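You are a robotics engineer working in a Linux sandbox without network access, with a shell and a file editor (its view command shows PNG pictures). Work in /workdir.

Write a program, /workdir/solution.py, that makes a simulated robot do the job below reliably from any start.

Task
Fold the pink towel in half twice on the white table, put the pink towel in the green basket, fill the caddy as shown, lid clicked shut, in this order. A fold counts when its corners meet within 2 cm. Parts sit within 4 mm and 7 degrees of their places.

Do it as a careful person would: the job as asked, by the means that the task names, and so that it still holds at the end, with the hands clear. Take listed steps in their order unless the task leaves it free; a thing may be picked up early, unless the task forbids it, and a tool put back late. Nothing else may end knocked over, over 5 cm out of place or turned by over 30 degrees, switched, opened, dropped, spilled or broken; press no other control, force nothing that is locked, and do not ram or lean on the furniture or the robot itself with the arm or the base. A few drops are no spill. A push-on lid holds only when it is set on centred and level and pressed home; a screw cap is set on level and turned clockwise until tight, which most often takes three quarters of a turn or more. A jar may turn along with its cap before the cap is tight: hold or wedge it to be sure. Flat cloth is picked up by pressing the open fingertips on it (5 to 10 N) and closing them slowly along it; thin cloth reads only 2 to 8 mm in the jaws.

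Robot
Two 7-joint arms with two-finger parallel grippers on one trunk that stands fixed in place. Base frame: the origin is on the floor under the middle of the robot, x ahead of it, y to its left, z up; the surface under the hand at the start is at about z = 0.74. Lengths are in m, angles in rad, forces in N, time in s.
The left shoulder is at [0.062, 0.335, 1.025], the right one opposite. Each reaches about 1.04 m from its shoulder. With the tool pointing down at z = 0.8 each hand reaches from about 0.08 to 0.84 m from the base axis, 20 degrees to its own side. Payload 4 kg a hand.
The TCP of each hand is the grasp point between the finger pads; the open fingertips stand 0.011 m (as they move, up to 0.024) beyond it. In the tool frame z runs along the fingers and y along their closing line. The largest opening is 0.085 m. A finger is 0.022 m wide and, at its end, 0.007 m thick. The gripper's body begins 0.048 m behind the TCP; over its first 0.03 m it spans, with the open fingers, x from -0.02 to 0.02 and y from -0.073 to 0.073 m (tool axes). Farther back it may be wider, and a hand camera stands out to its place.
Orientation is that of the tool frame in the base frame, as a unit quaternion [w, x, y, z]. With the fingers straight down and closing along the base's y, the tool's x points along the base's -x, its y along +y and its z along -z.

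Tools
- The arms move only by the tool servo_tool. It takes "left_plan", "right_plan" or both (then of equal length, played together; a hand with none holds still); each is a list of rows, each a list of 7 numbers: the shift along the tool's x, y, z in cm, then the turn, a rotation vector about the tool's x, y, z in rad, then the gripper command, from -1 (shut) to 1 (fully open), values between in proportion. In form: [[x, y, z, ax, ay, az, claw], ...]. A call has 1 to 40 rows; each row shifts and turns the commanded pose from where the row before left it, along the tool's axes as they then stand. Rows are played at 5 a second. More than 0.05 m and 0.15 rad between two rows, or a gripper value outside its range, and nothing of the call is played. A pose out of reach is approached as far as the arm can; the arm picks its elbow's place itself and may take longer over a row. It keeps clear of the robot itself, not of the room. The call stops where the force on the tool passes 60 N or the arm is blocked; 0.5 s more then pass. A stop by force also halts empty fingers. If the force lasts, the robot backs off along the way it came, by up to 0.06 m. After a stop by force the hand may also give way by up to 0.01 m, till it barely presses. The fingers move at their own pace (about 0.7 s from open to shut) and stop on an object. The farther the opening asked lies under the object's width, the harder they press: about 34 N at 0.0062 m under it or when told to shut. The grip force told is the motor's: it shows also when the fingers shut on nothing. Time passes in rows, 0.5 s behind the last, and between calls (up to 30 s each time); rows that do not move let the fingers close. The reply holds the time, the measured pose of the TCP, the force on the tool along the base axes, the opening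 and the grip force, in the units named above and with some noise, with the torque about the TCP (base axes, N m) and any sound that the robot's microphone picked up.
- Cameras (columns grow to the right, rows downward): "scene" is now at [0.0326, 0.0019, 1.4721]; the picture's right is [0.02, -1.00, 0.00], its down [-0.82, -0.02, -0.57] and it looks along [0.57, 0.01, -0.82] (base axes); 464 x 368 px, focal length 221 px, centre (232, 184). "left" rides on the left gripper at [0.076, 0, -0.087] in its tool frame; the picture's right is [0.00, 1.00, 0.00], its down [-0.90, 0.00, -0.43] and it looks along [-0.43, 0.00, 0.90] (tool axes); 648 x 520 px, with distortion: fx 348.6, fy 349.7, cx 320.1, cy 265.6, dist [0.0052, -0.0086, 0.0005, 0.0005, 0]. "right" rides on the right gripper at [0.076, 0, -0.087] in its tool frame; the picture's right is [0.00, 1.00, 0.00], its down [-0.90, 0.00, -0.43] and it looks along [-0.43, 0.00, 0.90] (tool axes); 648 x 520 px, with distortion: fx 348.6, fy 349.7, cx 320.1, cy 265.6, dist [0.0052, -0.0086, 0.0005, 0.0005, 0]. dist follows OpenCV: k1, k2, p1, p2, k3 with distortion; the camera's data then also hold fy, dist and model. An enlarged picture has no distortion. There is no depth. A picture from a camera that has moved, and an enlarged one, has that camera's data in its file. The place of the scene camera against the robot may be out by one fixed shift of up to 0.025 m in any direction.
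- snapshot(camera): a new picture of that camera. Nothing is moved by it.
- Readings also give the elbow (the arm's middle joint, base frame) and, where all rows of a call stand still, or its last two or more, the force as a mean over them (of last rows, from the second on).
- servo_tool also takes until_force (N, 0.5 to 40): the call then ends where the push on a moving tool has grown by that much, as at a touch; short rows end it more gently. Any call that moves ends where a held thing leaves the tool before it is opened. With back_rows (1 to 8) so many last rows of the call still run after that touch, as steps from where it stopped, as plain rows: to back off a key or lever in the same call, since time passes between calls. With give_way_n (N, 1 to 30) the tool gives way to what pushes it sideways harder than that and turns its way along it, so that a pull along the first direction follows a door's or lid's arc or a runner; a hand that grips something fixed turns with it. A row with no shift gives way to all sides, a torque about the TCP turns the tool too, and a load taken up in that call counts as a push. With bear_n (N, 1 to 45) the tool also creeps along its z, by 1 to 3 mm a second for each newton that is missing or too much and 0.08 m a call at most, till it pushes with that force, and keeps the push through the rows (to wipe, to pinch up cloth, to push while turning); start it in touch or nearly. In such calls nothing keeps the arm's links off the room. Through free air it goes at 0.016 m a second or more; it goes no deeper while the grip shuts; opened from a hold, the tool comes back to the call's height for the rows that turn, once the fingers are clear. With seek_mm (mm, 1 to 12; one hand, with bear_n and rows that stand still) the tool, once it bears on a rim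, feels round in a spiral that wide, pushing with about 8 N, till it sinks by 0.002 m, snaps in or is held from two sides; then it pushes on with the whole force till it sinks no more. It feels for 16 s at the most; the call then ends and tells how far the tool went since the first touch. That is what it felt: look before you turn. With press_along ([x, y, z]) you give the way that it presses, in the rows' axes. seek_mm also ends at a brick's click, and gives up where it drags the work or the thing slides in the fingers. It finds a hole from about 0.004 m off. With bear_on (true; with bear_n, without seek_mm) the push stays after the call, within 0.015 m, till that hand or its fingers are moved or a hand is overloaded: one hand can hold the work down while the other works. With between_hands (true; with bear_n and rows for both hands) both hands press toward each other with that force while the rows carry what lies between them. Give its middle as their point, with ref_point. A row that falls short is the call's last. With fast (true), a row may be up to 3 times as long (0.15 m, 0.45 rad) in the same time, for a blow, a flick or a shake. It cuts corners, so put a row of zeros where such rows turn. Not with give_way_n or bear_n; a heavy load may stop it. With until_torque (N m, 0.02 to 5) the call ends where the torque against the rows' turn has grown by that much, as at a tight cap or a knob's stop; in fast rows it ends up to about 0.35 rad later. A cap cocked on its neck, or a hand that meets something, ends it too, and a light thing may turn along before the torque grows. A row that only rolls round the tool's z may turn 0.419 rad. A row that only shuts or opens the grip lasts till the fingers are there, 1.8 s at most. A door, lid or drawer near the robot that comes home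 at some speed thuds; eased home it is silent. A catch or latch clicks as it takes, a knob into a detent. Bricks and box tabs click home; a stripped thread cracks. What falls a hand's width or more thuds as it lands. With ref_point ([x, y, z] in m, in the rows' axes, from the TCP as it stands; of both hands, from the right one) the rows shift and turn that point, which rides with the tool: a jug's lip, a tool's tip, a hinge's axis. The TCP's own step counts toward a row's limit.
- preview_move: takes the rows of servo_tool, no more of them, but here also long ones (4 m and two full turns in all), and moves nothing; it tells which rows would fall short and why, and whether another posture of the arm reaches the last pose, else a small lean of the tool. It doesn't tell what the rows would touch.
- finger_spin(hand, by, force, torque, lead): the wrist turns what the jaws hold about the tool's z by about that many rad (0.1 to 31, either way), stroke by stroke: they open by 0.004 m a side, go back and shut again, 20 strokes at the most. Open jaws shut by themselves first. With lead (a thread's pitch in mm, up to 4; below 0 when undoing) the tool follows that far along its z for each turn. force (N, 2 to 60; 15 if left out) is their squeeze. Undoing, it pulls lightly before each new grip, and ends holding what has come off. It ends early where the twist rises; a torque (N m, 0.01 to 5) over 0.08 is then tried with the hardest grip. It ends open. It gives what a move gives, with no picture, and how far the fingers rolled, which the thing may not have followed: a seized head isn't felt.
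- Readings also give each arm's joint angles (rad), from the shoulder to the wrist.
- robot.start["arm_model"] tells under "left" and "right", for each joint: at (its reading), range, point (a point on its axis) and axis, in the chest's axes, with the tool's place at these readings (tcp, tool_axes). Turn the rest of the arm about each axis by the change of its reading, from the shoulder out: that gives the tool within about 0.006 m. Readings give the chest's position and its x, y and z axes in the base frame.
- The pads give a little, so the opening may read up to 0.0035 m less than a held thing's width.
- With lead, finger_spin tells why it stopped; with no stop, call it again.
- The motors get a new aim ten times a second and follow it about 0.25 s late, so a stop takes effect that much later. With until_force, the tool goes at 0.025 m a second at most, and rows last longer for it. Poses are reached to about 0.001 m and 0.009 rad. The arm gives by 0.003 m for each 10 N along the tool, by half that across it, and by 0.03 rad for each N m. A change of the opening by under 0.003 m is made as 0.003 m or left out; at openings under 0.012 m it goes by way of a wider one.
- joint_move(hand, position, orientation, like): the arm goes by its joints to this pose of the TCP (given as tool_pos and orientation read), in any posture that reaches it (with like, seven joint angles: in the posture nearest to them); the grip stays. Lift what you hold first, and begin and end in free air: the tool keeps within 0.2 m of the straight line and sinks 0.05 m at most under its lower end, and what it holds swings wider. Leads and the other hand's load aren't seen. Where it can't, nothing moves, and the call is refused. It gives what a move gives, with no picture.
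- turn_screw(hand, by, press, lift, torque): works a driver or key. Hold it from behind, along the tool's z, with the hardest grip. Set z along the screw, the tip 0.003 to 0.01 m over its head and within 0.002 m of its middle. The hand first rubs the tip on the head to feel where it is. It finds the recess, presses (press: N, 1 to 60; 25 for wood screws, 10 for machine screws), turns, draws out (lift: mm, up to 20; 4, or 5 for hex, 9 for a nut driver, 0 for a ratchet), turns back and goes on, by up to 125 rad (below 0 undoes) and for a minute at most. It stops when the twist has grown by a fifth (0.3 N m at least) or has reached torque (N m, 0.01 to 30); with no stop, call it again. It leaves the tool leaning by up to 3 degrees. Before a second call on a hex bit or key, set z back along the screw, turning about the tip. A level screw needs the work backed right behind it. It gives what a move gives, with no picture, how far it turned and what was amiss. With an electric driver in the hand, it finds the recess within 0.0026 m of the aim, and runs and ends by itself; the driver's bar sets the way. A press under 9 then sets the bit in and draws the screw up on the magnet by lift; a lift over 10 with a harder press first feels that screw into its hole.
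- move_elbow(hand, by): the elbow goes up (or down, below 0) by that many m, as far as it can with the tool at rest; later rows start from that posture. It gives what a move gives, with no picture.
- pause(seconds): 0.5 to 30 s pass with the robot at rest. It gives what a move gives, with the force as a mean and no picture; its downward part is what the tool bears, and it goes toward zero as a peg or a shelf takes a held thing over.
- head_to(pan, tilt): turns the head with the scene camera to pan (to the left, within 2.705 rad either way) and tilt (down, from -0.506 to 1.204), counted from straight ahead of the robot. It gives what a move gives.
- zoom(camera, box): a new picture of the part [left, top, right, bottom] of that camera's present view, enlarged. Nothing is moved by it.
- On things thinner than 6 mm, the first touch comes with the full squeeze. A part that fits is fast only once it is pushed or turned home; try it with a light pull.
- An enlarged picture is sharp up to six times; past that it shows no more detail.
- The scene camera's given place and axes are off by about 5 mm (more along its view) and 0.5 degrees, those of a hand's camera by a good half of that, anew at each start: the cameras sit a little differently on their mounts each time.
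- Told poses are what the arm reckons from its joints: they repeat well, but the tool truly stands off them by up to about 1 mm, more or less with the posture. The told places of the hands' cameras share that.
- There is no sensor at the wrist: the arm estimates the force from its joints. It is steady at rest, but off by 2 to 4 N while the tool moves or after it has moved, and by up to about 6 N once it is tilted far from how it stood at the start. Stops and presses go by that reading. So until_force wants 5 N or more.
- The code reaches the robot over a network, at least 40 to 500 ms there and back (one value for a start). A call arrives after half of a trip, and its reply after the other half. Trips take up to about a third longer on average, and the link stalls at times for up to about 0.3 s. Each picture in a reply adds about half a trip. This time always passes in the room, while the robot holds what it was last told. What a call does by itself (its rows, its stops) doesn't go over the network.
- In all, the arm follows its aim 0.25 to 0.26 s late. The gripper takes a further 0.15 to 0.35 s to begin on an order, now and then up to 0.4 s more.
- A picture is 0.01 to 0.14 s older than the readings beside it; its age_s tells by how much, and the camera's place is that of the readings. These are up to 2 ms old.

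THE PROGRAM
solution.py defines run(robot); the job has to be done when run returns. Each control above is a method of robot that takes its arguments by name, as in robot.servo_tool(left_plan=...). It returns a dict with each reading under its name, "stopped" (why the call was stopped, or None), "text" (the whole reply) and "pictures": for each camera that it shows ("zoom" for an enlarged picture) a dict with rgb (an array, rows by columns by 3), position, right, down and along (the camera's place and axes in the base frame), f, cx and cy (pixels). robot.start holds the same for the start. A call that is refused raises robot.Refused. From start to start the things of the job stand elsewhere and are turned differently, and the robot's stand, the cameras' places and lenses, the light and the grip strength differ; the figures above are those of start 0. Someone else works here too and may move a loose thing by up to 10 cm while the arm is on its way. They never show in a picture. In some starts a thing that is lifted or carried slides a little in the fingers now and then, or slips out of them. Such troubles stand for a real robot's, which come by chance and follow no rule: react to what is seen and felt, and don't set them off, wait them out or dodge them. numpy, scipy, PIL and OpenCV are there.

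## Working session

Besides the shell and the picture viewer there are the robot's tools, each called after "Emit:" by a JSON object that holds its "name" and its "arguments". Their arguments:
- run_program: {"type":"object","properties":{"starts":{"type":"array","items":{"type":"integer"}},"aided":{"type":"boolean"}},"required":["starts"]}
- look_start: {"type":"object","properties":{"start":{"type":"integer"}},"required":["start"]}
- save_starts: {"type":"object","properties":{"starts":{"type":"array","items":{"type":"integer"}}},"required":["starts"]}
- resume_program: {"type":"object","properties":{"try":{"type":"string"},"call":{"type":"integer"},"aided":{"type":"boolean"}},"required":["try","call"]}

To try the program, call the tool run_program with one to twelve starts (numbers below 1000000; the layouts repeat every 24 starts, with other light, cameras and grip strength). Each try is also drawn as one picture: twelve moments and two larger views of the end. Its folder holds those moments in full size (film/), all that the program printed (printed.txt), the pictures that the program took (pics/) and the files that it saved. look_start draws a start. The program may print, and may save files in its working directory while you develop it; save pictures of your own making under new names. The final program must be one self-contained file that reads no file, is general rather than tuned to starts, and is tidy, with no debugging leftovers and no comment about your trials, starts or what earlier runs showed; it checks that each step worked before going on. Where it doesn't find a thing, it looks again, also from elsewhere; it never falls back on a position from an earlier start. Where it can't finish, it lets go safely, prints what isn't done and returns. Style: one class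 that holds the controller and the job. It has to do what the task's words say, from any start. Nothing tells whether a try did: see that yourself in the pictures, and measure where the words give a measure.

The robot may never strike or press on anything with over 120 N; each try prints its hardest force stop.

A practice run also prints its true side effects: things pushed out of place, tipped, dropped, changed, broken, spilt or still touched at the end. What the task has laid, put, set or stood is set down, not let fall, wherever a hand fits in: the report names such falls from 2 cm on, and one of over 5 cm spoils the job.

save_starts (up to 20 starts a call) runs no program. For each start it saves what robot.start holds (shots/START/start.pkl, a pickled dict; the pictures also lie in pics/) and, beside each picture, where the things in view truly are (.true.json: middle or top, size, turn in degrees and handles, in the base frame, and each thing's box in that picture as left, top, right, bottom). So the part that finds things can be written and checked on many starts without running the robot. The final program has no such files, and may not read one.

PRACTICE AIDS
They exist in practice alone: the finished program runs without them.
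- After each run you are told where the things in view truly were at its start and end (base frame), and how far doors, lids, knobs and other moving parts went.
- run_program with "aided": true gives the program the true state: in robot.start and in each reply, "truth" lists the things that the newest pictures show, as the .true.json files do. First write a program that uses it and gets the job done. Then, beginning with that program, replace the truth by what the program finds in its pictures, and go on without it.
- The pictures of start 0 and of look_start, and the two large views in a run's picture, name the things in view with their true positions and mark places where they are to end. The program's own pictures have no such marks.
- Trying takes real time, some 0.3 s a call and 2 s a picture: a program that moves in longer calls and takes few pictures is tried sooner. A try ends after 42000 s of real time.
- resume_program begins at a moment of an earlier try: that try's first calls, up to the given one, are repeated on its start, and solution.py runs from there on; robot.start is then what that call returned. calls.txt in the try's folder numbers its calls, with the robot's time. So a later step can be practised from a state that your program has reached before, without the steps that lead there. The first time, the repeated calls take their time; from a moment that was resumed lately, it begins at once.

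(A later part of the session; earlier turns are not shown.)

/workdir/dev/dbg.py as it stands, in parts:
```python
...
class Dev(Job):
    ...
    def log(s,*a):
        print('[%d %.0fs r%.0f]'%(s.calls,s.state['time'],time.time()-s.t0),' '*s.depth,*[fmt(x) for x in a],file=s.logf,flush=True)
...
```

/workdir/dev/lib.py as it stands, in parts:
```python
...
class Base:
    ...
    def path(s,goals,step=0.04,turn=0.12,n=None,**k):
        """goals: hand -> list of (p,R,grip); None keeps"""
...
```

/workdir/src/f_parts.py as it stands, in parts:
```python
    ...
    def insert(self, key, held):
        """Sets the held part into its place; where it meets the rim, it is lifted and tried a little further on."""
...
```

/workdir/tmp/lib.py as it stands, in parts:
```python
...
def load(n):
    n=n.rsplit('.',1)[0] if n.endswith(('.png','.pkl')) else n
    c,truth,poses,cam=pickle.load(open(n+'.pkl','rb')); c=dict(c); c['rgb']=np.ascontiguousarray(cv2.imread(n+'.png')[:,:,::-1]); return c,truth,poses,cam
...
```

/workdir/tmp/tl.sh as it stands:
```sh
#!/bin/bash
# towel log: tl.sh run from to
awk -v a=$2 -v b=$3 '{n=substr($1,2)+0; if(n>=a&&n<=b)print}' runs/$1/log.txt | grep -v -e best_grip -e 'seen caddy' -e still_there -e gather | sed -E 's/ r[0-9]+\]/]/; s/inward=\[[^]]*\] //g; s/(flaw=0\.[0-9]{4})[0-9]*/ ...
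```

```bash
cd /workdir && for s in 0 9 18 23; do echo == $s; grep -n -B3 -A1 -e 'fell short' -e 'not even' runs/033_start$s/log.txt | sed -E 's/ r[0-9]+\]/]/; s/inward=\[[^]]*\] //g; s/  +/ /g' | cut -c1-330; done
```

```text
== 0
113-[138 333s] TOWEL [0.445 -0.008 0.798] [0.41 0.135 0.747] [0.401 0.116 0.744] [0.436 -0.023 0.795] open 0.3 top 0.824 SPREAD 0.1601
114-[139 335s] carry (0.0036 0.0084) ([0.5666 0.0425 0.7692] [0.4563 0.0243 0.7756])
115-[148 351s] TOWEL [0.428 0.143 0.766] [0.409 0.136 0.747] [0.4 0.117 0.744] [0.435 0.026 0.769] open 0.27 top 0.795 SPREAD 0.1172
116:[148 351s] !! folded_shape RuntimeError('the fold is not even')
117-[148 351s] hang_anew True
--
159-[201 488s] gather (0.0036) ([0.4932 -0.0204 0.7419])
160-[201 488s] take_corners {left:<tip=[0.4724 -0.0232] angle=1.557 flaw=0.0002034>} gaps (0.0036) ([0.4932 -0.0204 0.7419])
161-[201 488s] hang_and_lay
162:[202 495s] !! carry RuntimeError('the towel could not be carried: a hand fell short')
163:[202 495s] !! hang_and_lay RuntimeError('the towel could not be carried: a hand fell short')
164:[202 495s] !! spread_out RuntimeError('the towel could not be carried: a hand fell short')
165-[202 495s] hang_anew False
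== 9
99-[117 268s] seen_anew right [0.4694 -0.1487] -> <tip=[0.4766 -0.1467] angle=1.759 flaw=0.00122>
100-[120 278s] gather (0.0077 0.008) ([0.6017 -0.1159 0.7428] [0.4998 -0.1225 0.7437])
101-[120 278s] take_corners {left:<tip=[0.6232 -0.1275] angle=1.704 flaw=0.0003989> right:<tip=[0.4766 -0.1467] angle=1.759 flaw=0.00122>} gaps (0.0077 0.008) ([0.6017 -0.1159 0.7428] [0.4998 -0.1225 0.7437])
102:[121 280s] !! carry RuntimeError('the towel could not be carried: a hand fell short')
103:[121 280s] !! second_fold RuntimeError('the towel could not be carried: a hand fell short')
104-[121 280s] hang_anew True
== 18
136-[185 438s] take_corners {left:<tip=[0.5116 0.2751] angle=1.604 flaw=0.0001975>} gaps (0.004) ([0.5329 0.2782 0.742])
137-[185 438s] hang_and_lay
138-[187 446s] > move_elbow left hand out of reach, approached as far as the arm can: row 1
139:[187 446s] !! carry RuntimeError('the towel could not be carried: a hand fell short')
140:[187 446s] !! hang_and_lay RuntimeError('the towel could not be carried: a hand fell short')
141:[187 446s] !! spread_out RuntimeError('the towel could not be carried: a hand fell short')
142-[187 446s] hang_anew False
== 23
101-[123 314s] TOWEL [0.357 0.114 0.818] [0.329 0.241 0.748] [0.334 0.247 0.743] [0.361 0.114 0.811] open 0.29 top 0.829 SPREAD 0.1357
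102-[124 316s] carry (0.0048 0.0048) ([0.4836 0.1758 0.77] [0.372 0.1689 0.7745])
103-[133 333s] TOWEL [0.344 0.283 0.743] [0.327 0.242 0.748] [0.332 0.247 0.743] [0.329 0.212 0.769] open 0.31 top 0.771 SPREAD 0.07257
104:[133 333s] !! folded_shape RuntimeError('the fold is not even')
105-[133 333s] hang_anew True
```

```bash
cd /workdir && cat > tmp/mv.py <<'EOF'
import pickle,sys,numpy as np
np.set_printoptions(precision=3,suppress=True,linewidth=200)
def moves(run):
    f=open(f'runs/{run}/moves.pkl','rb'); out={}
    while True:
        try: m=pickle.load(f)
        except EOFError: break
        out[m[0]]=m
    return out
if __name__=='__main__':
    M=moves(sys.argv[1])
    for n in map(int,sys.argv[2:]):
        if n not in M: print(n,'picture'); continue
        c,name,k,_,r=M[n]
        print(n,name,{a:(len(b) if a.endswith('plan') else b) for a,b in k.items()},'stopped',r['stopped'])
        for h in ('left','right'):
            print('  ',h,np.array(r[h+'_tool_pos']),'q',np.array(r[h+'_joint angles']),'F',np.array(r[h+'_force']),'gap',r[h+'_opening'],'elbow',np.array(r[h+'_elbow']))
        print('  ',[l[:200] for l in r['text'].split('\n') if not l.startswith(('left_','right_','chest','head','time','taken'))])
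EOF
python3 tmp/mv.py 033_start5 67 68 93 168 169; python3 tmp/mv.py 033_start9 120 121;  python3 tmp/mv.py 033_start0 202; python3 tmp/mv.py 033_start18 186
```

```text
67 servo_tool {'right_plan': 14} stopped None
   left [0.55  0.289 0.814] q [-0.152  0.717 -0.216  1.667 -0.016  0.766  1.569] F [-3.  -2.1 -0.4] gap 0.0065 elbow [0.332 0.377 1.343]
   right [0.424 0.167 0.766] q [ 1.044  0.967  0.07   1.262  0.115  0.855 -1.272] F [1.7 1.9 1.3] gap 0.0044 elbow [ 0.239 -0.033  1.264]
   ["right joints allow a turn about the tool's z of: [2.443, -4.887]"]
68 servo_tool {'left_plan': 33, 'right_plan': 33} stopped None
   left [0.571 0.156 0.861] q [ 0.171  0.651 -0.166  1.595  0.017  0.764  0.49 ] F [ -3.3 -13.9  -0.1] gap 0.0072 elbow [0.312 0.292 1.36 ]
   right [ 0.57  -0.046  0.859] q [ 0.349  0.735 -0.204  1.44   0.091  0.831  0.244] F [ 0.6 17.8 -1.7] gap 0.004 elbow [ 0.326 -0.239  1.338]
   ["left joints allow a turn about the tool's z of: [3.316, -4.363]", "right joints allow a turn about the tool's z of: [4.014, -3.491]"]
93 servo_tool {'left_plan': 33, 'right_plan': 33} stopped None
   left [0.57  0.157 0.862] q [ 0.264  0.639 -0.009  1.602 -0.133  0.771  0.614] F [ -4.1 -13.7   2.2] gap 0.0068 elbow [0.303 0.27  1.363]
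   right [ 0.568 -0.046  0.86 ] q [ 0.368  0.728 -0.178  1.45   0.073  0.822  0.253] F [-0.2 15.7 -1.5] gap 0.004 elbow [ 0.322 -0.235  1.34 ]
   ["left joints allow a turn about the tool's z of: [3.316, -4.363]", "right joints allow a turn about the tool's z of: [4.014, -3.491]"]
168 servo_tool {'left_plan': 16, 'right_plan': 16} stopped None
   left [ 0.518 -0.062  0.767] q [ 0.703  0.97   0.002  1.234 -0.01   0.93  -0.122] F [ 2.   3.7 10.4] gap 0.0076 elbow [0.328 0.11  1.263]
   right [ 0.432 -0.079  0.767] q [ 0.262  0.689 -0.283  2.126 -0.038  0.082  0.696] F [-1.  -1.9  4.6] gap 0.0084 elbow [ 0.319 -0.267  1.351]
   ["left joints allow a turn about the tool's z of: [3.84, -3.491]", "right joints allow a turn about the tool's z of: [5.061, -3.665]"]
169 servo_tool {'left_plan': 8, 'right_plan': 8} stopped None
   left [0.501 0.038 0.812] q [ 0.564  0.766 -0.019  1.522  0.002  0.852  0.003] F [-8.1  2.1  0.1] gap 0.0076 elbow [0.309 0.178 1.328]
   right [0.414 0.02  0.815] q [ 0.576  0.607 -0.175  1.963 -0.079  0.286  0.483] F [ 4.5 -1.  -4.1] gap 0.0084 elbow [ 0.264 -0.204  1.371]
   ["left joints allow a turn about the tool's z of: [3.84, -3.665]", "right joints allow a turn about the tool's z of: [4.538, -3.665]"]
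120 servo_tool {'left_plan': 16, 'right_plan': 16} stopped None
   left [ 0.602 -0.116  0.767] q [ 0.682  1.234 -0.014  0.62   0.012  1.279  0.012] F [0.5 0.7 8.1] gap 0.0077 elbow [0.372 0.084 1.164]
   right [ 0.496 -0.129  0.767] q [ 0.133  0.724 -0.243  1.988 -0.19   0.22   0.908] F [ 0.8 -3.   5.4] gap 0.008 elbow [ 0.336 -0.299  1.341]
   ["left joints allow a turn about the tool's z of: [3.142, -3.316]", "right joints allow a turn about the tool's z of: [4.887, -3.491]"]
121 servo_tool {'left_plan': 8, 'right_plan': 8} stopped None
   left [ 0.592 -0.016  0.812] q [ 0.557  0.995 -0.035  1.012  0.023  1.143  0.12 ] F [-4.2 -0.7  0.1] gap 0.0077 elbow [0.363 0.148 1.254]
   right [ 0.483 -0.029  0.817] q [ 0.468  0.635 -0.093  1.873 -0.234  0.375  0.695] F [ 7.  -2.5  2.8] gap 0.008 elbow [ 0.285 -0.223  1.364]
   ["left joints allow a turn about the tool's z of: [3.316, -3.665]", "right joints allow a turn about the tool's z of: [4.538, -3.665]"]
202 servo_tool {'left_plan': 33, 'right_plan': 33} stopped None
   left [0.65  0.102 0.858] q [ 0.22   0.848 -0.22   1.21   0.11   0.962  0.377] F [-0.9 -9.8  1.3] gap 0.0036 elbow [0.368 0.267 1.304]
   right [ 0.65  -0.112  0.862] q [ 0.346  0.817  0.077  1.236 -0.178  0.962  0.595] F [-0.6  9.4 -0.5] gap 0.0043 elbow [ 0.35  -0.231  1.313]
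   ["left joints allow a turn about the tool's z of: [3.142, -4.014]", "right joints allow a turn about the tool's z of: [4.189, -3.142]"]
186 servo_tool {'left_plan': 33, 'right_plan': 33} stopped None
   left [0.696 0.41  0.857] q [-0.302  0.913 -0.244  1.082  0.068  1.082  0.922] F [-0.3 -6.5  1.5] gap 0.004 elbow [0.375 0.434 1.284]
   right [0.689 0.191 0.861] q [ 0.695  1.18   0.065  0.51  -0.096  1.072  0.138] F [-1.8  7.   0.7] gap 0.004 elbow [ 0.362 -0.085  1.185]
   ["left joints allow a turn about the tool's z of: [2.443, -4.538]", "right joints allow a turn about the tool's z of: [3.316, -2.967]"]
```

```bash
cd /workdir && cat > tmp/folds.py <<'EOF'
import sys,re,numpy as np
np.set_printoptions(precision=0,suppress=True,linewidth=200)
def corners(l): return np.array([[float(v) for v in m.split()] for m in re.findall(r'\[([-0-9.e ]+)\]',l.split('TOWEL')[1])])
for run in sys.argv[1:]:
    print('==',run); stage=None; last=None
    for l in open(f'runs/{run}/log.txt'):
        w=l.split(']',1)[-1].split()
        if not w or not l.startswith('['): continue
        n=l[1:].split()[0]
        if w[0]=='TOWEL': last=corners(l); ln=n
        if w[0] in('second_fold','first_fold','put_in_basket'): stage=w[0]; k=0
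        if w[0]=='folded_shape' or (w[0]=='!!' and w[1]=='folded_shape') or (w[0]=='TOWEL' and stage=='put_in_basket'):
            c=last*1000
            if stage=='second_fold' and k==0:
                left=c[np.argsort(-c[:,1])[:2]]; right=c[np.argsort(c[:,1])[:2]]
                f=lambda p:p[np.argmax(p[:,2])]-p[np.argmin(p[:,2])]
                print(ln,'fold1 upper-lower: left',f(left),'right',f(right),'edge yaw %.0f'%np.degrees(np.arctan2(*(left.mean(0)-right.mean(0))[:2])*-1), 'REJECT'*(w[0]=='!!'))
            else:
                c=c[np.argsort(c[:,2])]
                print(ln,'fold2' if stage=='second_fold' else 'basket',*(c[1:]-c[0]),'spread %.0f'%max(np.linalg.norm((a-b)[:2]) for a in c for b in c),'REJECT'*(w[0]=='!!'))
            k+=1
        if w[0]=='!!' and w[1] in('spread_out','first_fold','second_fold','put_in_basket'): print(n,' '.join(w)[:110])
        if w[0]=='measure_caddy': stage=None
EOF
python3 tmp/folds.py 033_start{0,4,5,9,18,20,23}
cat > tmp/tens.py <<'EOF'
import sys; sys.path.insert(0,'tmp'); from mv import *
for run in sys.argv[1:]:
    M=moves(run); out=[]
    for n,(c,name,k,_,r) in M.items():
        if name=='servo_tool' and 'left_plan' in k and 'right_plan' in k and 0.85<r['left_tool_pos'][2]<0.87 and r['left_opening']<0.02:
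            out.append('%d: span %.3f F %.0f gaps %.1f %.1f'%(n,np.linalg.norm(np.subtract(r['left_tool_pos'],r['right_tool_pos'])),(r['right_force'][1]-r['left_force'][1])/2,r['left_opening']*1e3,r['right_opening']*1e3))
    print(run,' | '.join(out))
EOF
python3 tmp/tens.py 033_start{0,4,5,9,18,20,23}
```

```text
== 033_start0
128 fold1 upper-lower: left [10. 16.  4.] right [-11.  28.   8.] edge yaw 7 
148 fold2 [ 9. 19.  3.] [28. 26. 22.] [ 35. -91.  25.] spread 117 REJECT
202 !! spread_out RuntimeError('the towel could not be carried: a hand fell short')
== 033_start4
128 fold1 upper-lower: left [ 6. 14.  6.] right [-7. 30. 11.] edge yaw 9 
148 fold2 [ 4. 16.  3.] [ 0. 29.  8.] [ 4. 16. 24.] spread 29 
151 basket [ 4. 16.  3.] [ 0. 29.  8.] [ 4. 16. 24.] spread 29 
154 basket [ 4. 16.  3.] [ 0. 29.  8.] [ 4. 16. 24.] spread 29 
165 basket [3. 8. 3.] [ 4. 27.  6.] [ 0. 14. 23.] spread 27 
168 basket [3. 8. 3.] [ 4. 27.  6.] [ 0. 14. 23.] spread 27 
176 basket [3. 8. 3.] [ 4. 27.  6.] [ 0. 15. 23.] spread 27 
181 basket [3. 8. 3.] [ 4. 27.  6.] [ 0. 15. 23.] spread 27 
185 basket [3. 8. 3.] [ 4. 27.  6.] [ 0. 15. 23.] spread 27 
189 basket [3. 8. 3.] [ 4. 27.  6.] [ 0. 15. 23.] spread 27 
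193 basket [3. 8. 3.] [ 4. 27.  6.] [ 0. 15. 23.] spread 27 
== 033_start5
68 !! spread_out RuntimeError('the towel could not be carried: a hand fell short')
93 !! spread_out RuntimeError('the towel could not be carried: a hand fell short')
160 fold1 upper-lower: left [-31.   9.  15.] right [-43.  19.  14.] edge yaw 9 
169 !! second_fold RuntimeError('the towel could not be carried: a hand fell short')
== 033_start9
112 fold1 upper-lower: left [ 7. 12.  5.] right [-6. 24.  8.] edge yaw 6 
121 !! second_fold RuntimeError('the towel could not be carried: a hand fell short')
== 033_start18
187 !! spread_out RuntimeError('the towel could not be carried: a hand fell short')
246 !! spread_out RuntimeError("the towel's corner could not be gripped")
== 033_start20
89 !! first_fold RuntimeError('the towel does not come to lie flat and free')
142 fold1 upper-lower: left [-3. -7.  8.] right [-1.  9. 11.] edge yaw 0 
162 fold2 [-3. -4.  5.] [ 1. 19. 10.] [  3. -23.  24.] spread 42 
165 basket [-3. -4.  5.] [ 1. 19. 10.] [  3. -23.  24.] spread 42 
168 basket [-3. -4.  5.] [ 1. 19. 10.] [  3. -23.  24.] spread 42 
179 basket [-6. -6.  7.] [-5. 11.  7.] [-11. -35.  19.] spread 46 
182 basket [-6. -6.  7.] [-5. 11.  7.] [-11. -35.  19.] spread 46 
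186 basket [-6. -6.  7.] [-5. 11.  7.] [-11. -35.  19.] spread 46 
190 basket [-6. -6.  7.] [-5. 11.  7.] [-11. -35.  19.] spread 46 
194 basket [-6. -6.  7.] [-5. 11.  7.] [-11. -35.  19.] spread 46 
198 basket [-6. -6.  7.] [-5. 11.  7.] [-11. -35.  19.] spread 46 
== 033_start23
113 fold1 upper-lower: left [-5. -7.  5.] right [-2.  6. 17.] edge yaw 6 
133 fold2 [-12. -36.   0.] [-17. -41.   5.] [-15. -71.  26.] spread 73 REJECT
033_start0 98: span 0.210 F 5 gaps 4.8 4.8 | 100: span 0.212 F 7 gaps 4.8 4.8 | 115: span 0.226 F 5 gaps 4.1 4.3 | 117: span 0.227 F 7 gaps 4.1 4.3 | 202: span 0.215 F 10 gaps 3.6 4.3
033_start4 98: span 0.204 F 3 gaps 6.3 4.0 | 100: span 0.207 F 5 gaps 6.7 4.0 | 115: span 0.223 F 8 gaps 4.0 4.4 | 117: span 0.226 F 10 gaps 4.0 4.8
033_start5 68: span 0.202 F 16 gaps 7.2 4.0 | 93: span 0.203 F 15 gaps 6.8 4.0 | 132: span 0.206 F 6 gaps 6.8 4.0 | 134: span 0.209 F 9 gaps 7.2 4.0 | 149: span 0.220 F 9 gaps 4.0 4.4
033_start9 84: span 0.215 F 6 gaps 4.4 4.4 | 86: span 0.218 F 11 gaps 4.4 4.4 | 101: span 0.228 F 3 gaps 4.1 4.4
033_start18 186: span 0.220 F 7 gaps 4.0 4.0
033_start20 69: span 0.222 F 4 gaps 5.9 5.3 | 84: span 0.227 F 3 gaps 4.6 4.6 | 86: span 0.232 F 2 gaps 4.6 4.6 | 88: span 0.232 F 2 gaps 4.6 4.6 | 114: span 0.227 F 4 gaps 2.8 4.6 | 116: span 0.228 F 5 gaps 2.8 4.6 | 131: span 0.230 F 1 gaps 4.9 3.8
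033_start23 86: span 0.219 F 7 gaps 2.8 4.4 | 102: span 0.223 F 6 gaps 4.0 4.8
```

```bash
cd /workdir && cat tmp/t15.py; ls runs/033_start4/my | sed -n 20,60p | tr '\n' ' '; python3 tmp/t15.py runs/033_start4/my/{121,128,138,148}_*.png runs/033_start0/my/{128,138,148}_*.png runs/033_start20/my/{142,152,162}_*.png runs/033_start23/my/{113,133}_*.png
```

```text
exec(open('/workdir/tmp/lib.py').read())
ims=[]
for n in sys.argv[1:]:
    p,t,_,_=load(n); K=np.array(TT(t,'pink towel')['own_corners']); c=project(p,[K.mean(0)+[0.06,-0.03,0]])[0]; r=p['f']*0.14/np.linalg.norm(K.mean(0)-p['position'])
    M=np.array([[200/r,0,200-c[0]*200/r],[0,200/r,170-c[1]*200/r]])
    im=cv2.warpAffine(p['rgb'],M,(400,340),flags=cv2.INTER_CUBIC); im=np.uint8(np.clip(im*min(1.5,225/np.percentile(im,95)),0,255))
    for k,q in enumerate(project(p,K)):
        u=M@[*q,1]; cv2.circle(im,(int(u[0]),int(u[1])),2,(0,255,255),-1); cv2.putText(im,str(k),(int(u[0])-12,int(u[1])+12),0,.4,(0,255,255))
    ims.append(label(im,n.split('runs/')[1].replace('start','').replace('/my','')[:18]))
save('tmp/m.png',mont(ims,min(4,len(ims))))
024_close_in.png 027_still_there.pkl 027_still_there.png 045_find_basket.pkl 045_find_basket.png 047_lift_towel.pkl 047_lift_towel.png 050_seen_anew.pkl 050_seen_anew.png 059_locate.pkl 059_locate.png 063_close_in.pkl 063_close_in.png 066_still_there.pkl 066_still_there.png 079_trail.pkl 079_trail.png 082_seen_anew.pkl 082_seen_anew.png 088_upper_corner.pkl 088_upper_corner.png 094_seen_anew.pkl 094_seen_anew.png 099_near_corners.pkl 099_near_corners.png 101_near_corners.pkl 101_near_corners.png 106_near_corners.pkl 106_near_corners.png 110_seen_anew.pkl 110_seen_anew.png 111_seen_anew.pkl 111_seen_anew.png 116_near_corners.pkl 116_near_corners.png 118_near_corners.pkl 118_near_corners.png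 119_near_corners.pkl 119_near_corners.png 121_near_corners.pkl 121_near_corners.png 
```

View /workdir/tmp/m.png

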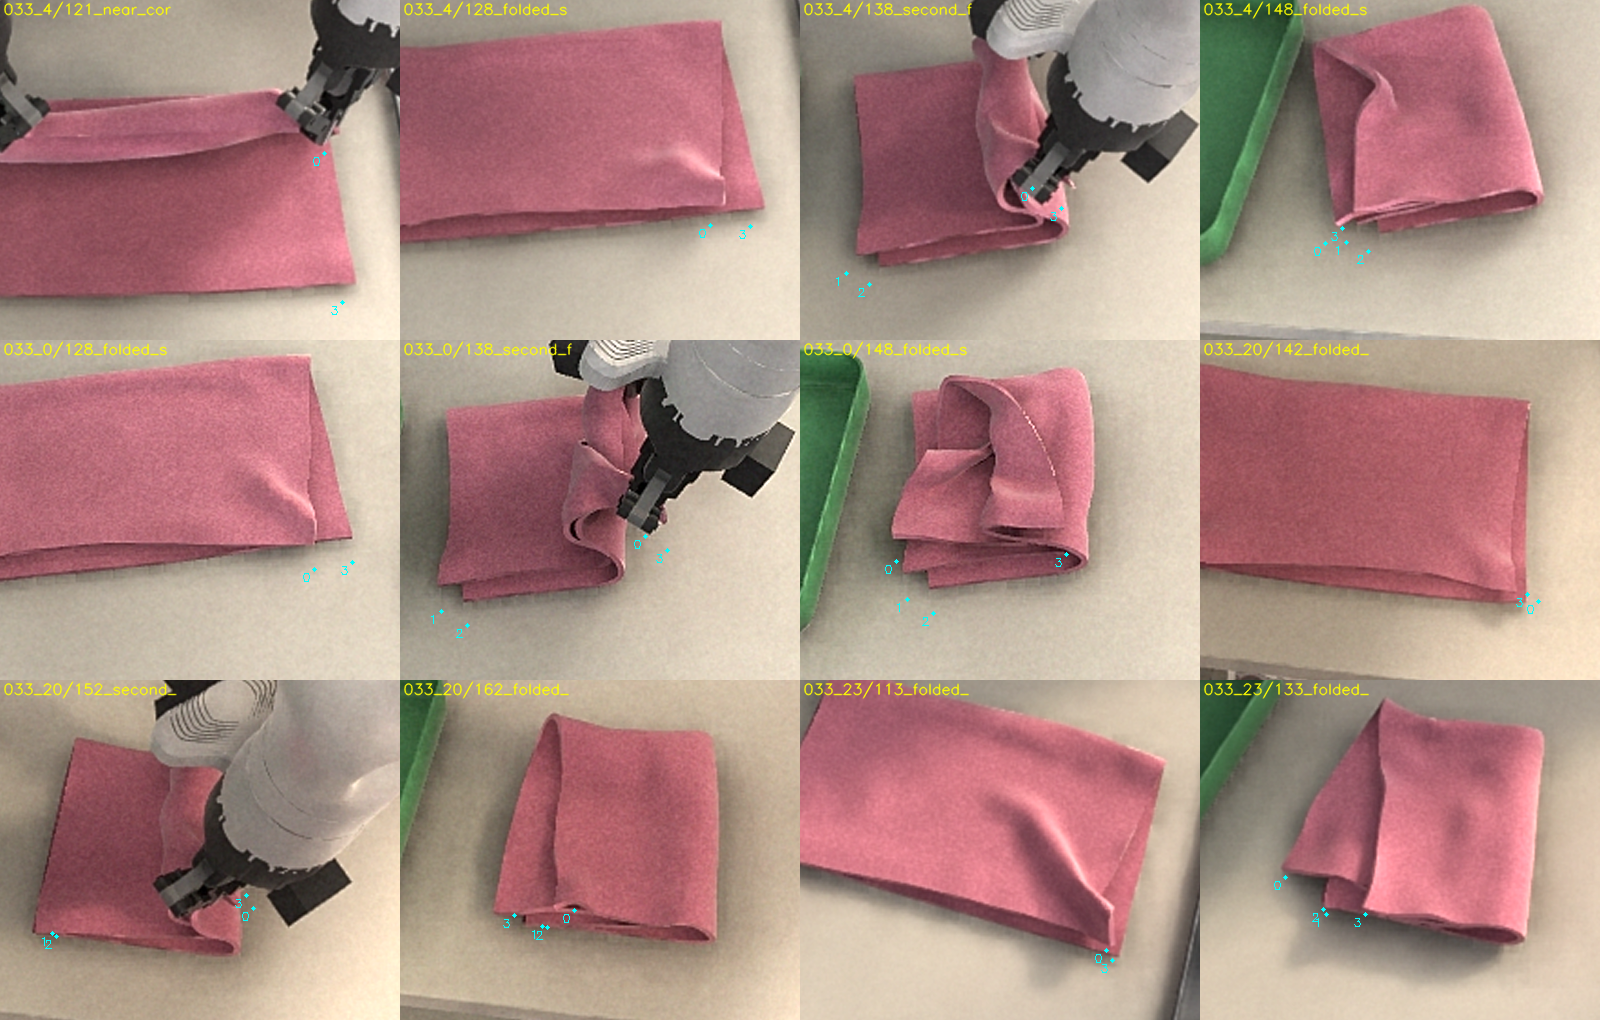

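```bash
cd /workdir; cat dev/h4.py dev/h5.py; ls runs | sed 's/_start/ /' | awk '{a[$1]=a[$1]" "$2} END{for(k in a) print k":"a[k]}' | sort | tr '\n' ';'
```

```text
def run(robot):
    s=Dev(robot)
    s.lane=SimpleNamespace(left=.2035,right=-.205,front=.395,middle=np.array([.545,.0335])); s.basket=(np.array([.505,.336]),np.array([.218,.247]),.07); s.scene_shift=np.array([.003,.006])
    def go():
        s.second_fold(); box=s.folded_shape(TOWEL / 2 + [0, 0.01], CLOTH_Z + 0.01)
        pass
        s.put_in_basket(box); s.look('left',at(s.basket[0],0.76),0.3,0.0); s.park('left'); s.overview(s.basket[0],0.17)
    guarded(s,go)
RUN=int(os.getcwd().split('/')[-1].split('_')[0]) if os.getcwd().split('/')[-1][:3].isdigit() else 0
def flip(s,lean0=0.3,lean1=0.3,D=0.083,h=0.036,release=(),lead=0.015,apart=0.005,bite=0.019,width=0.068,leanL=0.0):
    def state(tag):
        s.log('--',tag,s.tips('right'),s.gap('right')); s.overview(s.lane.middle+[0,.04],0.17)
    shape = s.folded_shape(TOWEL * [0.5, 1], CLOTH_Z + 0.004)
    s.facing = {"left": math.pi, "right": 0.0}
    grab=SimpleNamespace(bite=bite, width=width, depth=0.738, level=0.747, leans={"left": 0.0, "right": lean0})
    s.take_corners({hand: shape[SIDE[hand], -1] for hand in HANDS}, grab)
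    starts = {hand: (s.tips(hand), *yaw_and_lean(s.pose(hand)[1])) for hand in HANDS}
    over = unit(sum(side[1] * corner.tip for side, corner in shape.items())); ahead=-across(over)
    near,far=shape[-1,1].tip,shape[1,1].tip
    F=[np.zeros(2),0.0]
    def wp(hand,along,up,frac,opening=0.0):
        tips,yaw,lean=starts[hand]; R=turn([0,0,F[1]])[:2,:2]
        p=tips[:2]+along*over+apart*SIDE[hand]*ahead*min(up/0.03,1)
        lean=lean*(1+(lean1/lean0-1)*frac) if hand=='right' else lean-leanL*frac*over
        return s.reaching(hand,at(near+F[0]+R@(p-near),tips[2]+up),yaw+F[1],R@lean,opening)
    state('pinched')
    s.carry([{hand:wp(hand,a+l*lead*(hand=='right'),up,f) for hand in HANDS} for a,up,l,f in ((0.012,0.03,1,0.2),(0.05,0.052,1,0.6),(0.1,0.052,0,1))],0.02)
    cs=s.see_towel(CLOTH_Z+0.004)[1]
    a=strayed(shape[-1,1],cs,0.05,np.zeros(2)); b=strayed(shape[1,1],cs,0.05,a/2)
    F[:]=a,wrap(heading(far+b-near-a)-heading(far-near)); s.log('slid',a,b,F[1])
    end=over@(near-starts['right'][0][:2])-D
    s.carry([{hand:wp(hand,end,h,1) for hand in HANDS}],0.02); state('held')
    for along,up,o,look in release:
        s.follow({hand:[wp(hand,end+along,h+up,1,o)] for hand in HANDS},step=0.008,rest=1)
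        if look: state('open %s %s %s'%(along,up,o))
    s.follow({hand:[wp(hand,end+along,0.13,1,o)] for hand in HANDS},step=0.02)
    s.park(*HANDS); state('end')
def run(robot):
    s=Dev(robot)
    s.lane=SimpleNamespace(left=.2035,right=-.205,front=.395,middle=np.array([.545,.0335])); s.basket=(np.array([.505,.336]),np.array([.218,.247]),.07); s.scene_shift=np.array([.003,.006])
    V=[dict(lean0=0.75,lean1=0.0,D=0.075,h=0.04,leanL=0.3,release=((0.001,0,0.016,1),(0.002,0,0.028,1),(0.003,0,0.045,1),(0.003,0.03,0.045,1))),
       dict(D=0.083,h=0.03,release=((0.001,0,0.014,1),(0.02,0,0.016,1),(0.04,0.005,0.022,1),(0.06,0.015,0.03,1)))]
    guarded(s,lambda:flip(s,**V[(RUN-31)%len(V)]))
003: 1;004: 19;005: 0 13 19 21;006: 21;007: 115 139 163 187 19 43 67 91;008: 1 11 16 20 5 9;009: 1 115 139 163 18 187 20 211 235 259 9 91;010: 9;011: 9;012: 9;013: 9;014: 9;015: 0 10 12 13 19 2 21 5;016: 19 24 26 34 36 43 45 5;017: 13;018: 9;019: 9;020: 9;021: 9;022: 9;023: 9;024: 0 13 18 19 20 23 5 9;025: 0;026: 0 1 13 18 20 23 5 9;027: 9;028: 9;029: 9;030: 9;031: 9;032: 9;033: 0 13 18 20 23 4 5 9;
```

```bash
cd /workdir && tmp/tl.sh 033_start20 60 168 200 | grep -v -e '^\[[0-9]* [0-9]*s\] \(hang_\|let_go\|first_f\|second_f\)' | sed -n '1,200p' | awk '{n=substr($1,2)+0; if(n<=90||n>=114)print}' | sed -E 's/ angle=[0-9.]+ flaw=[0-9.e-]+//g' ; echo; tmp/tl.sh 033_start23 92 125 200 | sed -E 's/ angle=[0-9.]+ flaw=[0-9.e-]+//g'
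```

```text
[65 153s] TOWEL [0.652 -0.159 0.76] [0.457 -0.014 0.749] [0.61 0.261 0.798] [0.449 0.103 0.75] top 0.801 SPREAD 0.4221
[65 153s] seen_anew right [0.4507 0.1065] -> <tip=[0.4463 0.1026]>
[68 166s] take_corners {right:<tip=[0.4463 0.1026]>} gaps (0.0053) ([0.467 0.1015 0.7422])
[69 174s] carry (0.0059 0.0053) ([0.6346 0.1202 0.8374] [0.633 -0.0963 0.8343])
[70 174s] TOWEL [0.385 -0.122 0.743] [0.39 0.134 0.749] [0.625 0.132 0.845] [0.625 -0.104 0.857] top 0.857 SPREAD 0.3495
[70 174s] near_corners (<tip=[0.3926 0.1392]> <tip=[0.3858 -0.1244]>)
[71 175s] carry (0.0063 0.0053) ([0.6496 0.1214 0.7899] [0.6495 -0.0975 0.791])
[75 179s] TOWEL [0.385 -0.122 0.743] [0.39 0.134 0.749] [0.719 0.142 0.743] [0.723 -0.113 0.745] top 0.749 SPREAD 0.4257
[75 179s] near_corners (<tip=[0.3928 0.1398]> <tip=[0.3858 -0.1242]>)
[79 188s] seen_anew left [0.3928 0.1398] -> <tip=[0.3845 0.136]>
[80 188s] seen_anew right [0.3858 -0.1242] -> <tip=[0.3848 -0.1225]>
[83 197s] take_corners {left:<tip=[0.3845 0.136]> right:<tip=[0.3848 -0.1225]>} gaps (0.0049 0.0059) ([0.3969 0.1129 0.7422] [0.3993 -0.0988 0.7418])
[84 204s] carry (0.0046 0.0046) ([0.6345 0.1229 0.8345] [0.6336 -0.099 0.8342])
[85 204s] TOWEL [0.619 -0.116 0.84] [0.626 0.132 0.844] [0.383 0.082 0.744] [0.489 -0.119 0.743] top 0.847 SPREAD 0.3081
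[85 204s] near_corners (None None)
[86 211s] carry (0.0046 0.0046) ([0.6354 0.1261 0.8339] [0.6357 -0.1013 0.8346])
[87 211s] TOWEL [0.626 -0.111 0.832] [0.626 0.135 0.844] [0.382 0.075 0.745] [0.481 -0.129 0.743] top 0.847 SPREAD 0.3068
[87 211s] near_corners (None None)
[88 218s] carry (0.0046 0.0046) ([0.636 0.1264 0.8363] [0.6357 -0.1002 0.8343])
[89 218s] TOWEL [0.626 -0.11 0.832] [0.628 0.136 0.845] [0.382 0.077 0.746] [0.444 -0.174 0.743] top 0.847 SPREAD 0.3605
[89 218s] near_corners (<tip=[0.3791 0.0782]> <tip=[0.4424 -0.1801]>)
[89 218s] !! hang_and_lay RuntimeError('the towel does not come to lie flat and free')
[89 218s] !! first_fold RuntimeError('the towel does not come to lie flat and free')
[114 289s] carry (0.0028 0.0046) ([0.6354 0.123 0.8385] [0.6329 -0.0987 0.8357])
[115 289s] TOWEL [0.618 -0.115 0.844] [0.625 0.133 0.848] [0.375 0.086 0.745] [0.425 -0.168 0.744] top 0.848 SPREAD 0.3614
[115 289s] near_corners (<tip=[0.3715 0.0875]> <tip=[0.4226 -0.1732]>)
[116 296s] carry (0.0028 0.0046) ([0.635 0.1464 0.8354] [0.6353 -0.0767 0.8348])
[117 296s] TOWEL [0.621 -0.093 0.843] [0.625 0.156 0.845] [0.378 0.112 0.745] [0.425 -0.142 0.744] top 0.847 SPREAD 0.3589
[117 296s] near_corners (<tip=[0.3752 0.115]> <tip=[0.4224 -0.1456]>)
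[118 298s] carry (0.0028 0.0046) ([0.6494 0.1464 0.7896] [0.6499 -0.0769 0.7897])
[122 302s] TOWEL [0.637 -0.093 0.756] [0.647 0.158 0.764] [0.378 0.112 0.745] [0.425 -0.142 0.744] top 0.764 SPREAD 0.3732
[122 302s] near_corners (<tip=[0.3747 0.1147]> <tip=[0.4224 -0.1455]>)
[126 311s] seen_anew left [0.3747 0.1147] -> <tip=[0.3733 0.1118]>
[127 311s] seen_anew right [0.4224 -0.1455] -> <tip=[0.426 -0.1418]>
[130 325s] take_corners {left:<tip=[0.3733 0.1118]> right:<tip=[0.426 -0.1418]>} gaps (0.0049 0.0038) ([0.3911 0.0928 0.7418] [0.4356 -0.1175 0.742])
[131 332s] carry (0.0049 0.0038) ([0.6352 0.1258 0.8326] [0.635 -0.0991 0.8311])
[132 332s] TOWEL [0.388 -0.118 0.748] [0.388 0.14 0.743] [0.632 0.128 0.834] [0.622 -0.112 0.848] top 0.85 SPREAD 0.3465
[132 332s] near_corners (<tip=[0.3855 0.1436]> <tip=[0.3869 -0.1222]>)
[133 332s] near_corners (<tip=[0.3856 0.1439]> <tip=[0.387 -0.1222]>)
[134 335s] carry (0.0049 0.0038) ([0.4656 0.1325 0.8158] [0.4667 -0.0905 0.8165])
[135 335s] TOWEL [0.388 -0.118 0.748] [0.388 0.14 0.743] [0.463 0.135 0.817] [0.454 -0.103 0.833] top 0.833 SPREAD 0.2639
[135 335s] near_corners (<tip=[0.3864 0.1433]> <tip=[0.3871 -0.1222]>)
[136 336s] carry (0.0049 0.0038) ([0.3962 0.133 0.7551] [0.3965 -0.0916 0.7552])
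[142 345s] TOWEL [0.383 -0.118 0.748] [0.382 0.14 0.743] [0.379 0.133 0.751] [0.382 -0.109 0.759] top 0.761 SPREAD 0.258
[142 345s] folded_shape ([0.5536 0.1429] [0.5503 -0.1211] [0.378 0.1426] [0.3797 -0.1211])
[146 354s] seen_anew left [0.5503 -0.1211] -> <tip=[0.5333 -0.1191]>
[147 354s] seen_anew right [0.3797 -0.1211] -> <tip=[0.3799 -0.1189]>
[150 362s] take_corners {left:<tip=[0.5333 -0.1191]> right:<tip=[0.3799 -0.1189]>} gaps (0.0073 0.0077) ([0.5144 -0.105 0.7431] [0.4068 -0.0995 0.7434])
[151 364s] carry (0.0073 0.0073) ([0.5153 -0.0042 0.7891] [0.4049 -0.0001 0.7931])
[152 364s] TOWEL [0.388 -0.018 0.802] [0.381 0.123 0.743] [0.377 0.119 0.748] [0.39 -0.012 0.816] top 0.825 SPREAD 0.1412
[153 366s] carry (0.0073 0.0077) ([0.5147 0.0331 0.7722] [0.3999 0.0409 0.7735])
[162 381s] TOWEL [0.382 0.102 0.767] [0.379 0.125 0.743] [0.376 0.121 0.748] [0.38 0.144 0.753] top 0.791 SPREAD 0.04205
[162 381s] folded_shape ([0.5532 0.1387] [0.5519 0.013] [0.3807 0.1484] [0.3733 -0.0071])
[162 381s] put_in_basket {(1, 1):<tip=[0.5532 0.1387] inward=[-0.7007 -0.7134]> (1, -1):<tip=[0.5519 0.013] inward=[-0.7134 0.7007]> (-1, 1):<tip=[0.3807 0.1484] inward=[0.7134 -0.7007]> (-1, -1):<tip
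[165 384s] find_basket ([0.4597 0.3397] [0.2184 0.2487] -0.02272) (0.462 0.342 0.76)
[168 389s] seen_anew left [0.3807 0.1484] -> <tip=[0.3778 0.1438]>

[92 250s] TOWEL [0.323 0.034 0.751] [0.332 0.29 0.746] [0.662 0.285 0.754] [0.66 0.034 0.747] top 0.755 SPREAD 0.4218
[92 250s] near_corners (<tip=[0.3283 0.2996]> <tip=[0.3194 0.0353]>)
[96 258s] seen_anew left [0.3283 0.2996] -> <tip=[0.3317 0.2922]>
[97 258s] seen_anew right [0.3194 0.0353] -> <tip=[0.3224 0.0356]>
[100 264s] > move_elbow left hand out of reach, approached as far as the arm can: row 1
[101 270s] take_corners {left:<tip=[0.3317 0.2922]> right:<tip=[0.3224 0.0356]>} gaps (0.004 0.0048) ([0.3442 0.2691 0.7421] [0.3369 0.0602 0.7418])
[101 270s] hang_and_lay
[102 277s] carry (0.004 0.0048) ([0.5739 0.2681 0.8336] [0.5732 0.0502 0.8353])
[103 277s] TOWEL [0.558 0.036 0.844] [0.56 0.281 0.837] [0.345 0.272 0.743] [0.362 0.013 0.744] top 0.848 SPREAD 0.3332
[103 277s] near_corners (<tip=[0.3446 0.275]> <tip=[0.3631 0.0093]>)
[104 277s] TOWEL [0.558 0.036 0.844] [0.56 0.282 0.837] [0.345 0.272 0.743] [0.362 0.013 0.744] top 0.848 SPREAD 0.334
[104 277s] near_corners (<tip=[0.3445 0.275]> <tip=[0.3631 0.0092]>)
[105 280s] carry (0.004 0.0048) ([0.4256 0.2696 0.816] [0.4414 0.048 0.8171])
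[106 280s] TOWEL [0.427 0.033 0.826] [0.41 0.282 0.819] [0.344 0.271 0.743] [0.362 0.013 0.744] top 0.83 SPREAD 0.2732
[106 280s] near_corners (<tip=[0.3444 0.2749]> <tip=[0.3629 0.0089]>)
[107 282s] carry (0.004 0.004) ([0.3566 0.2639 0.7551] [0.3721 0.0401 0.7545])
[107 282s] let_go left right
[109 286s] second_fold
[113 293s] TOWEL [0.359 0.018 0.761] [0.332 0.263 0.748] [0.337 0.27 0.743] [0.361 0.012 0.744] top 0.769 SPREAD 0.2591
[113 293s] folded_shape ([0.5127 0.2889] [0.5265 0.0242] [0.3318 0.2704] [0.3604 0.0078])
[117 302s] seen_anew left [0.5265 0.0242] -> <tip=[0.5162 0.0271]>
[118 302s] seen_anew right [0.3604 0.0078] -> <tip=[0.3606 0.014]>
[121 312s] take_corners {left:<tip=[0.5162 0.0271]> right:<tip=[0.3606 0.014]>} gaps (0.0048 0.0048) ([0.4937 0.0374 0.7406] [0.3866 0.0354 0.7435])
[122 314s] carry (0.0048 0.0048) ([0.4867 0.1396 0.7891] [0.3772 0.1347 0.7938])
[123 314s] TOWEL [0.357 0.114 0.818] [0.329 0.241 0.748] [0.334 0.247 0.743] [0.361 0.114 0.811] top 0.829 SPREAD 0.1357
[124 316s] carry (0.0048 0.0048) ([0.4836 0.1758 0.77] [0.372 0.1689 0.7745])
```

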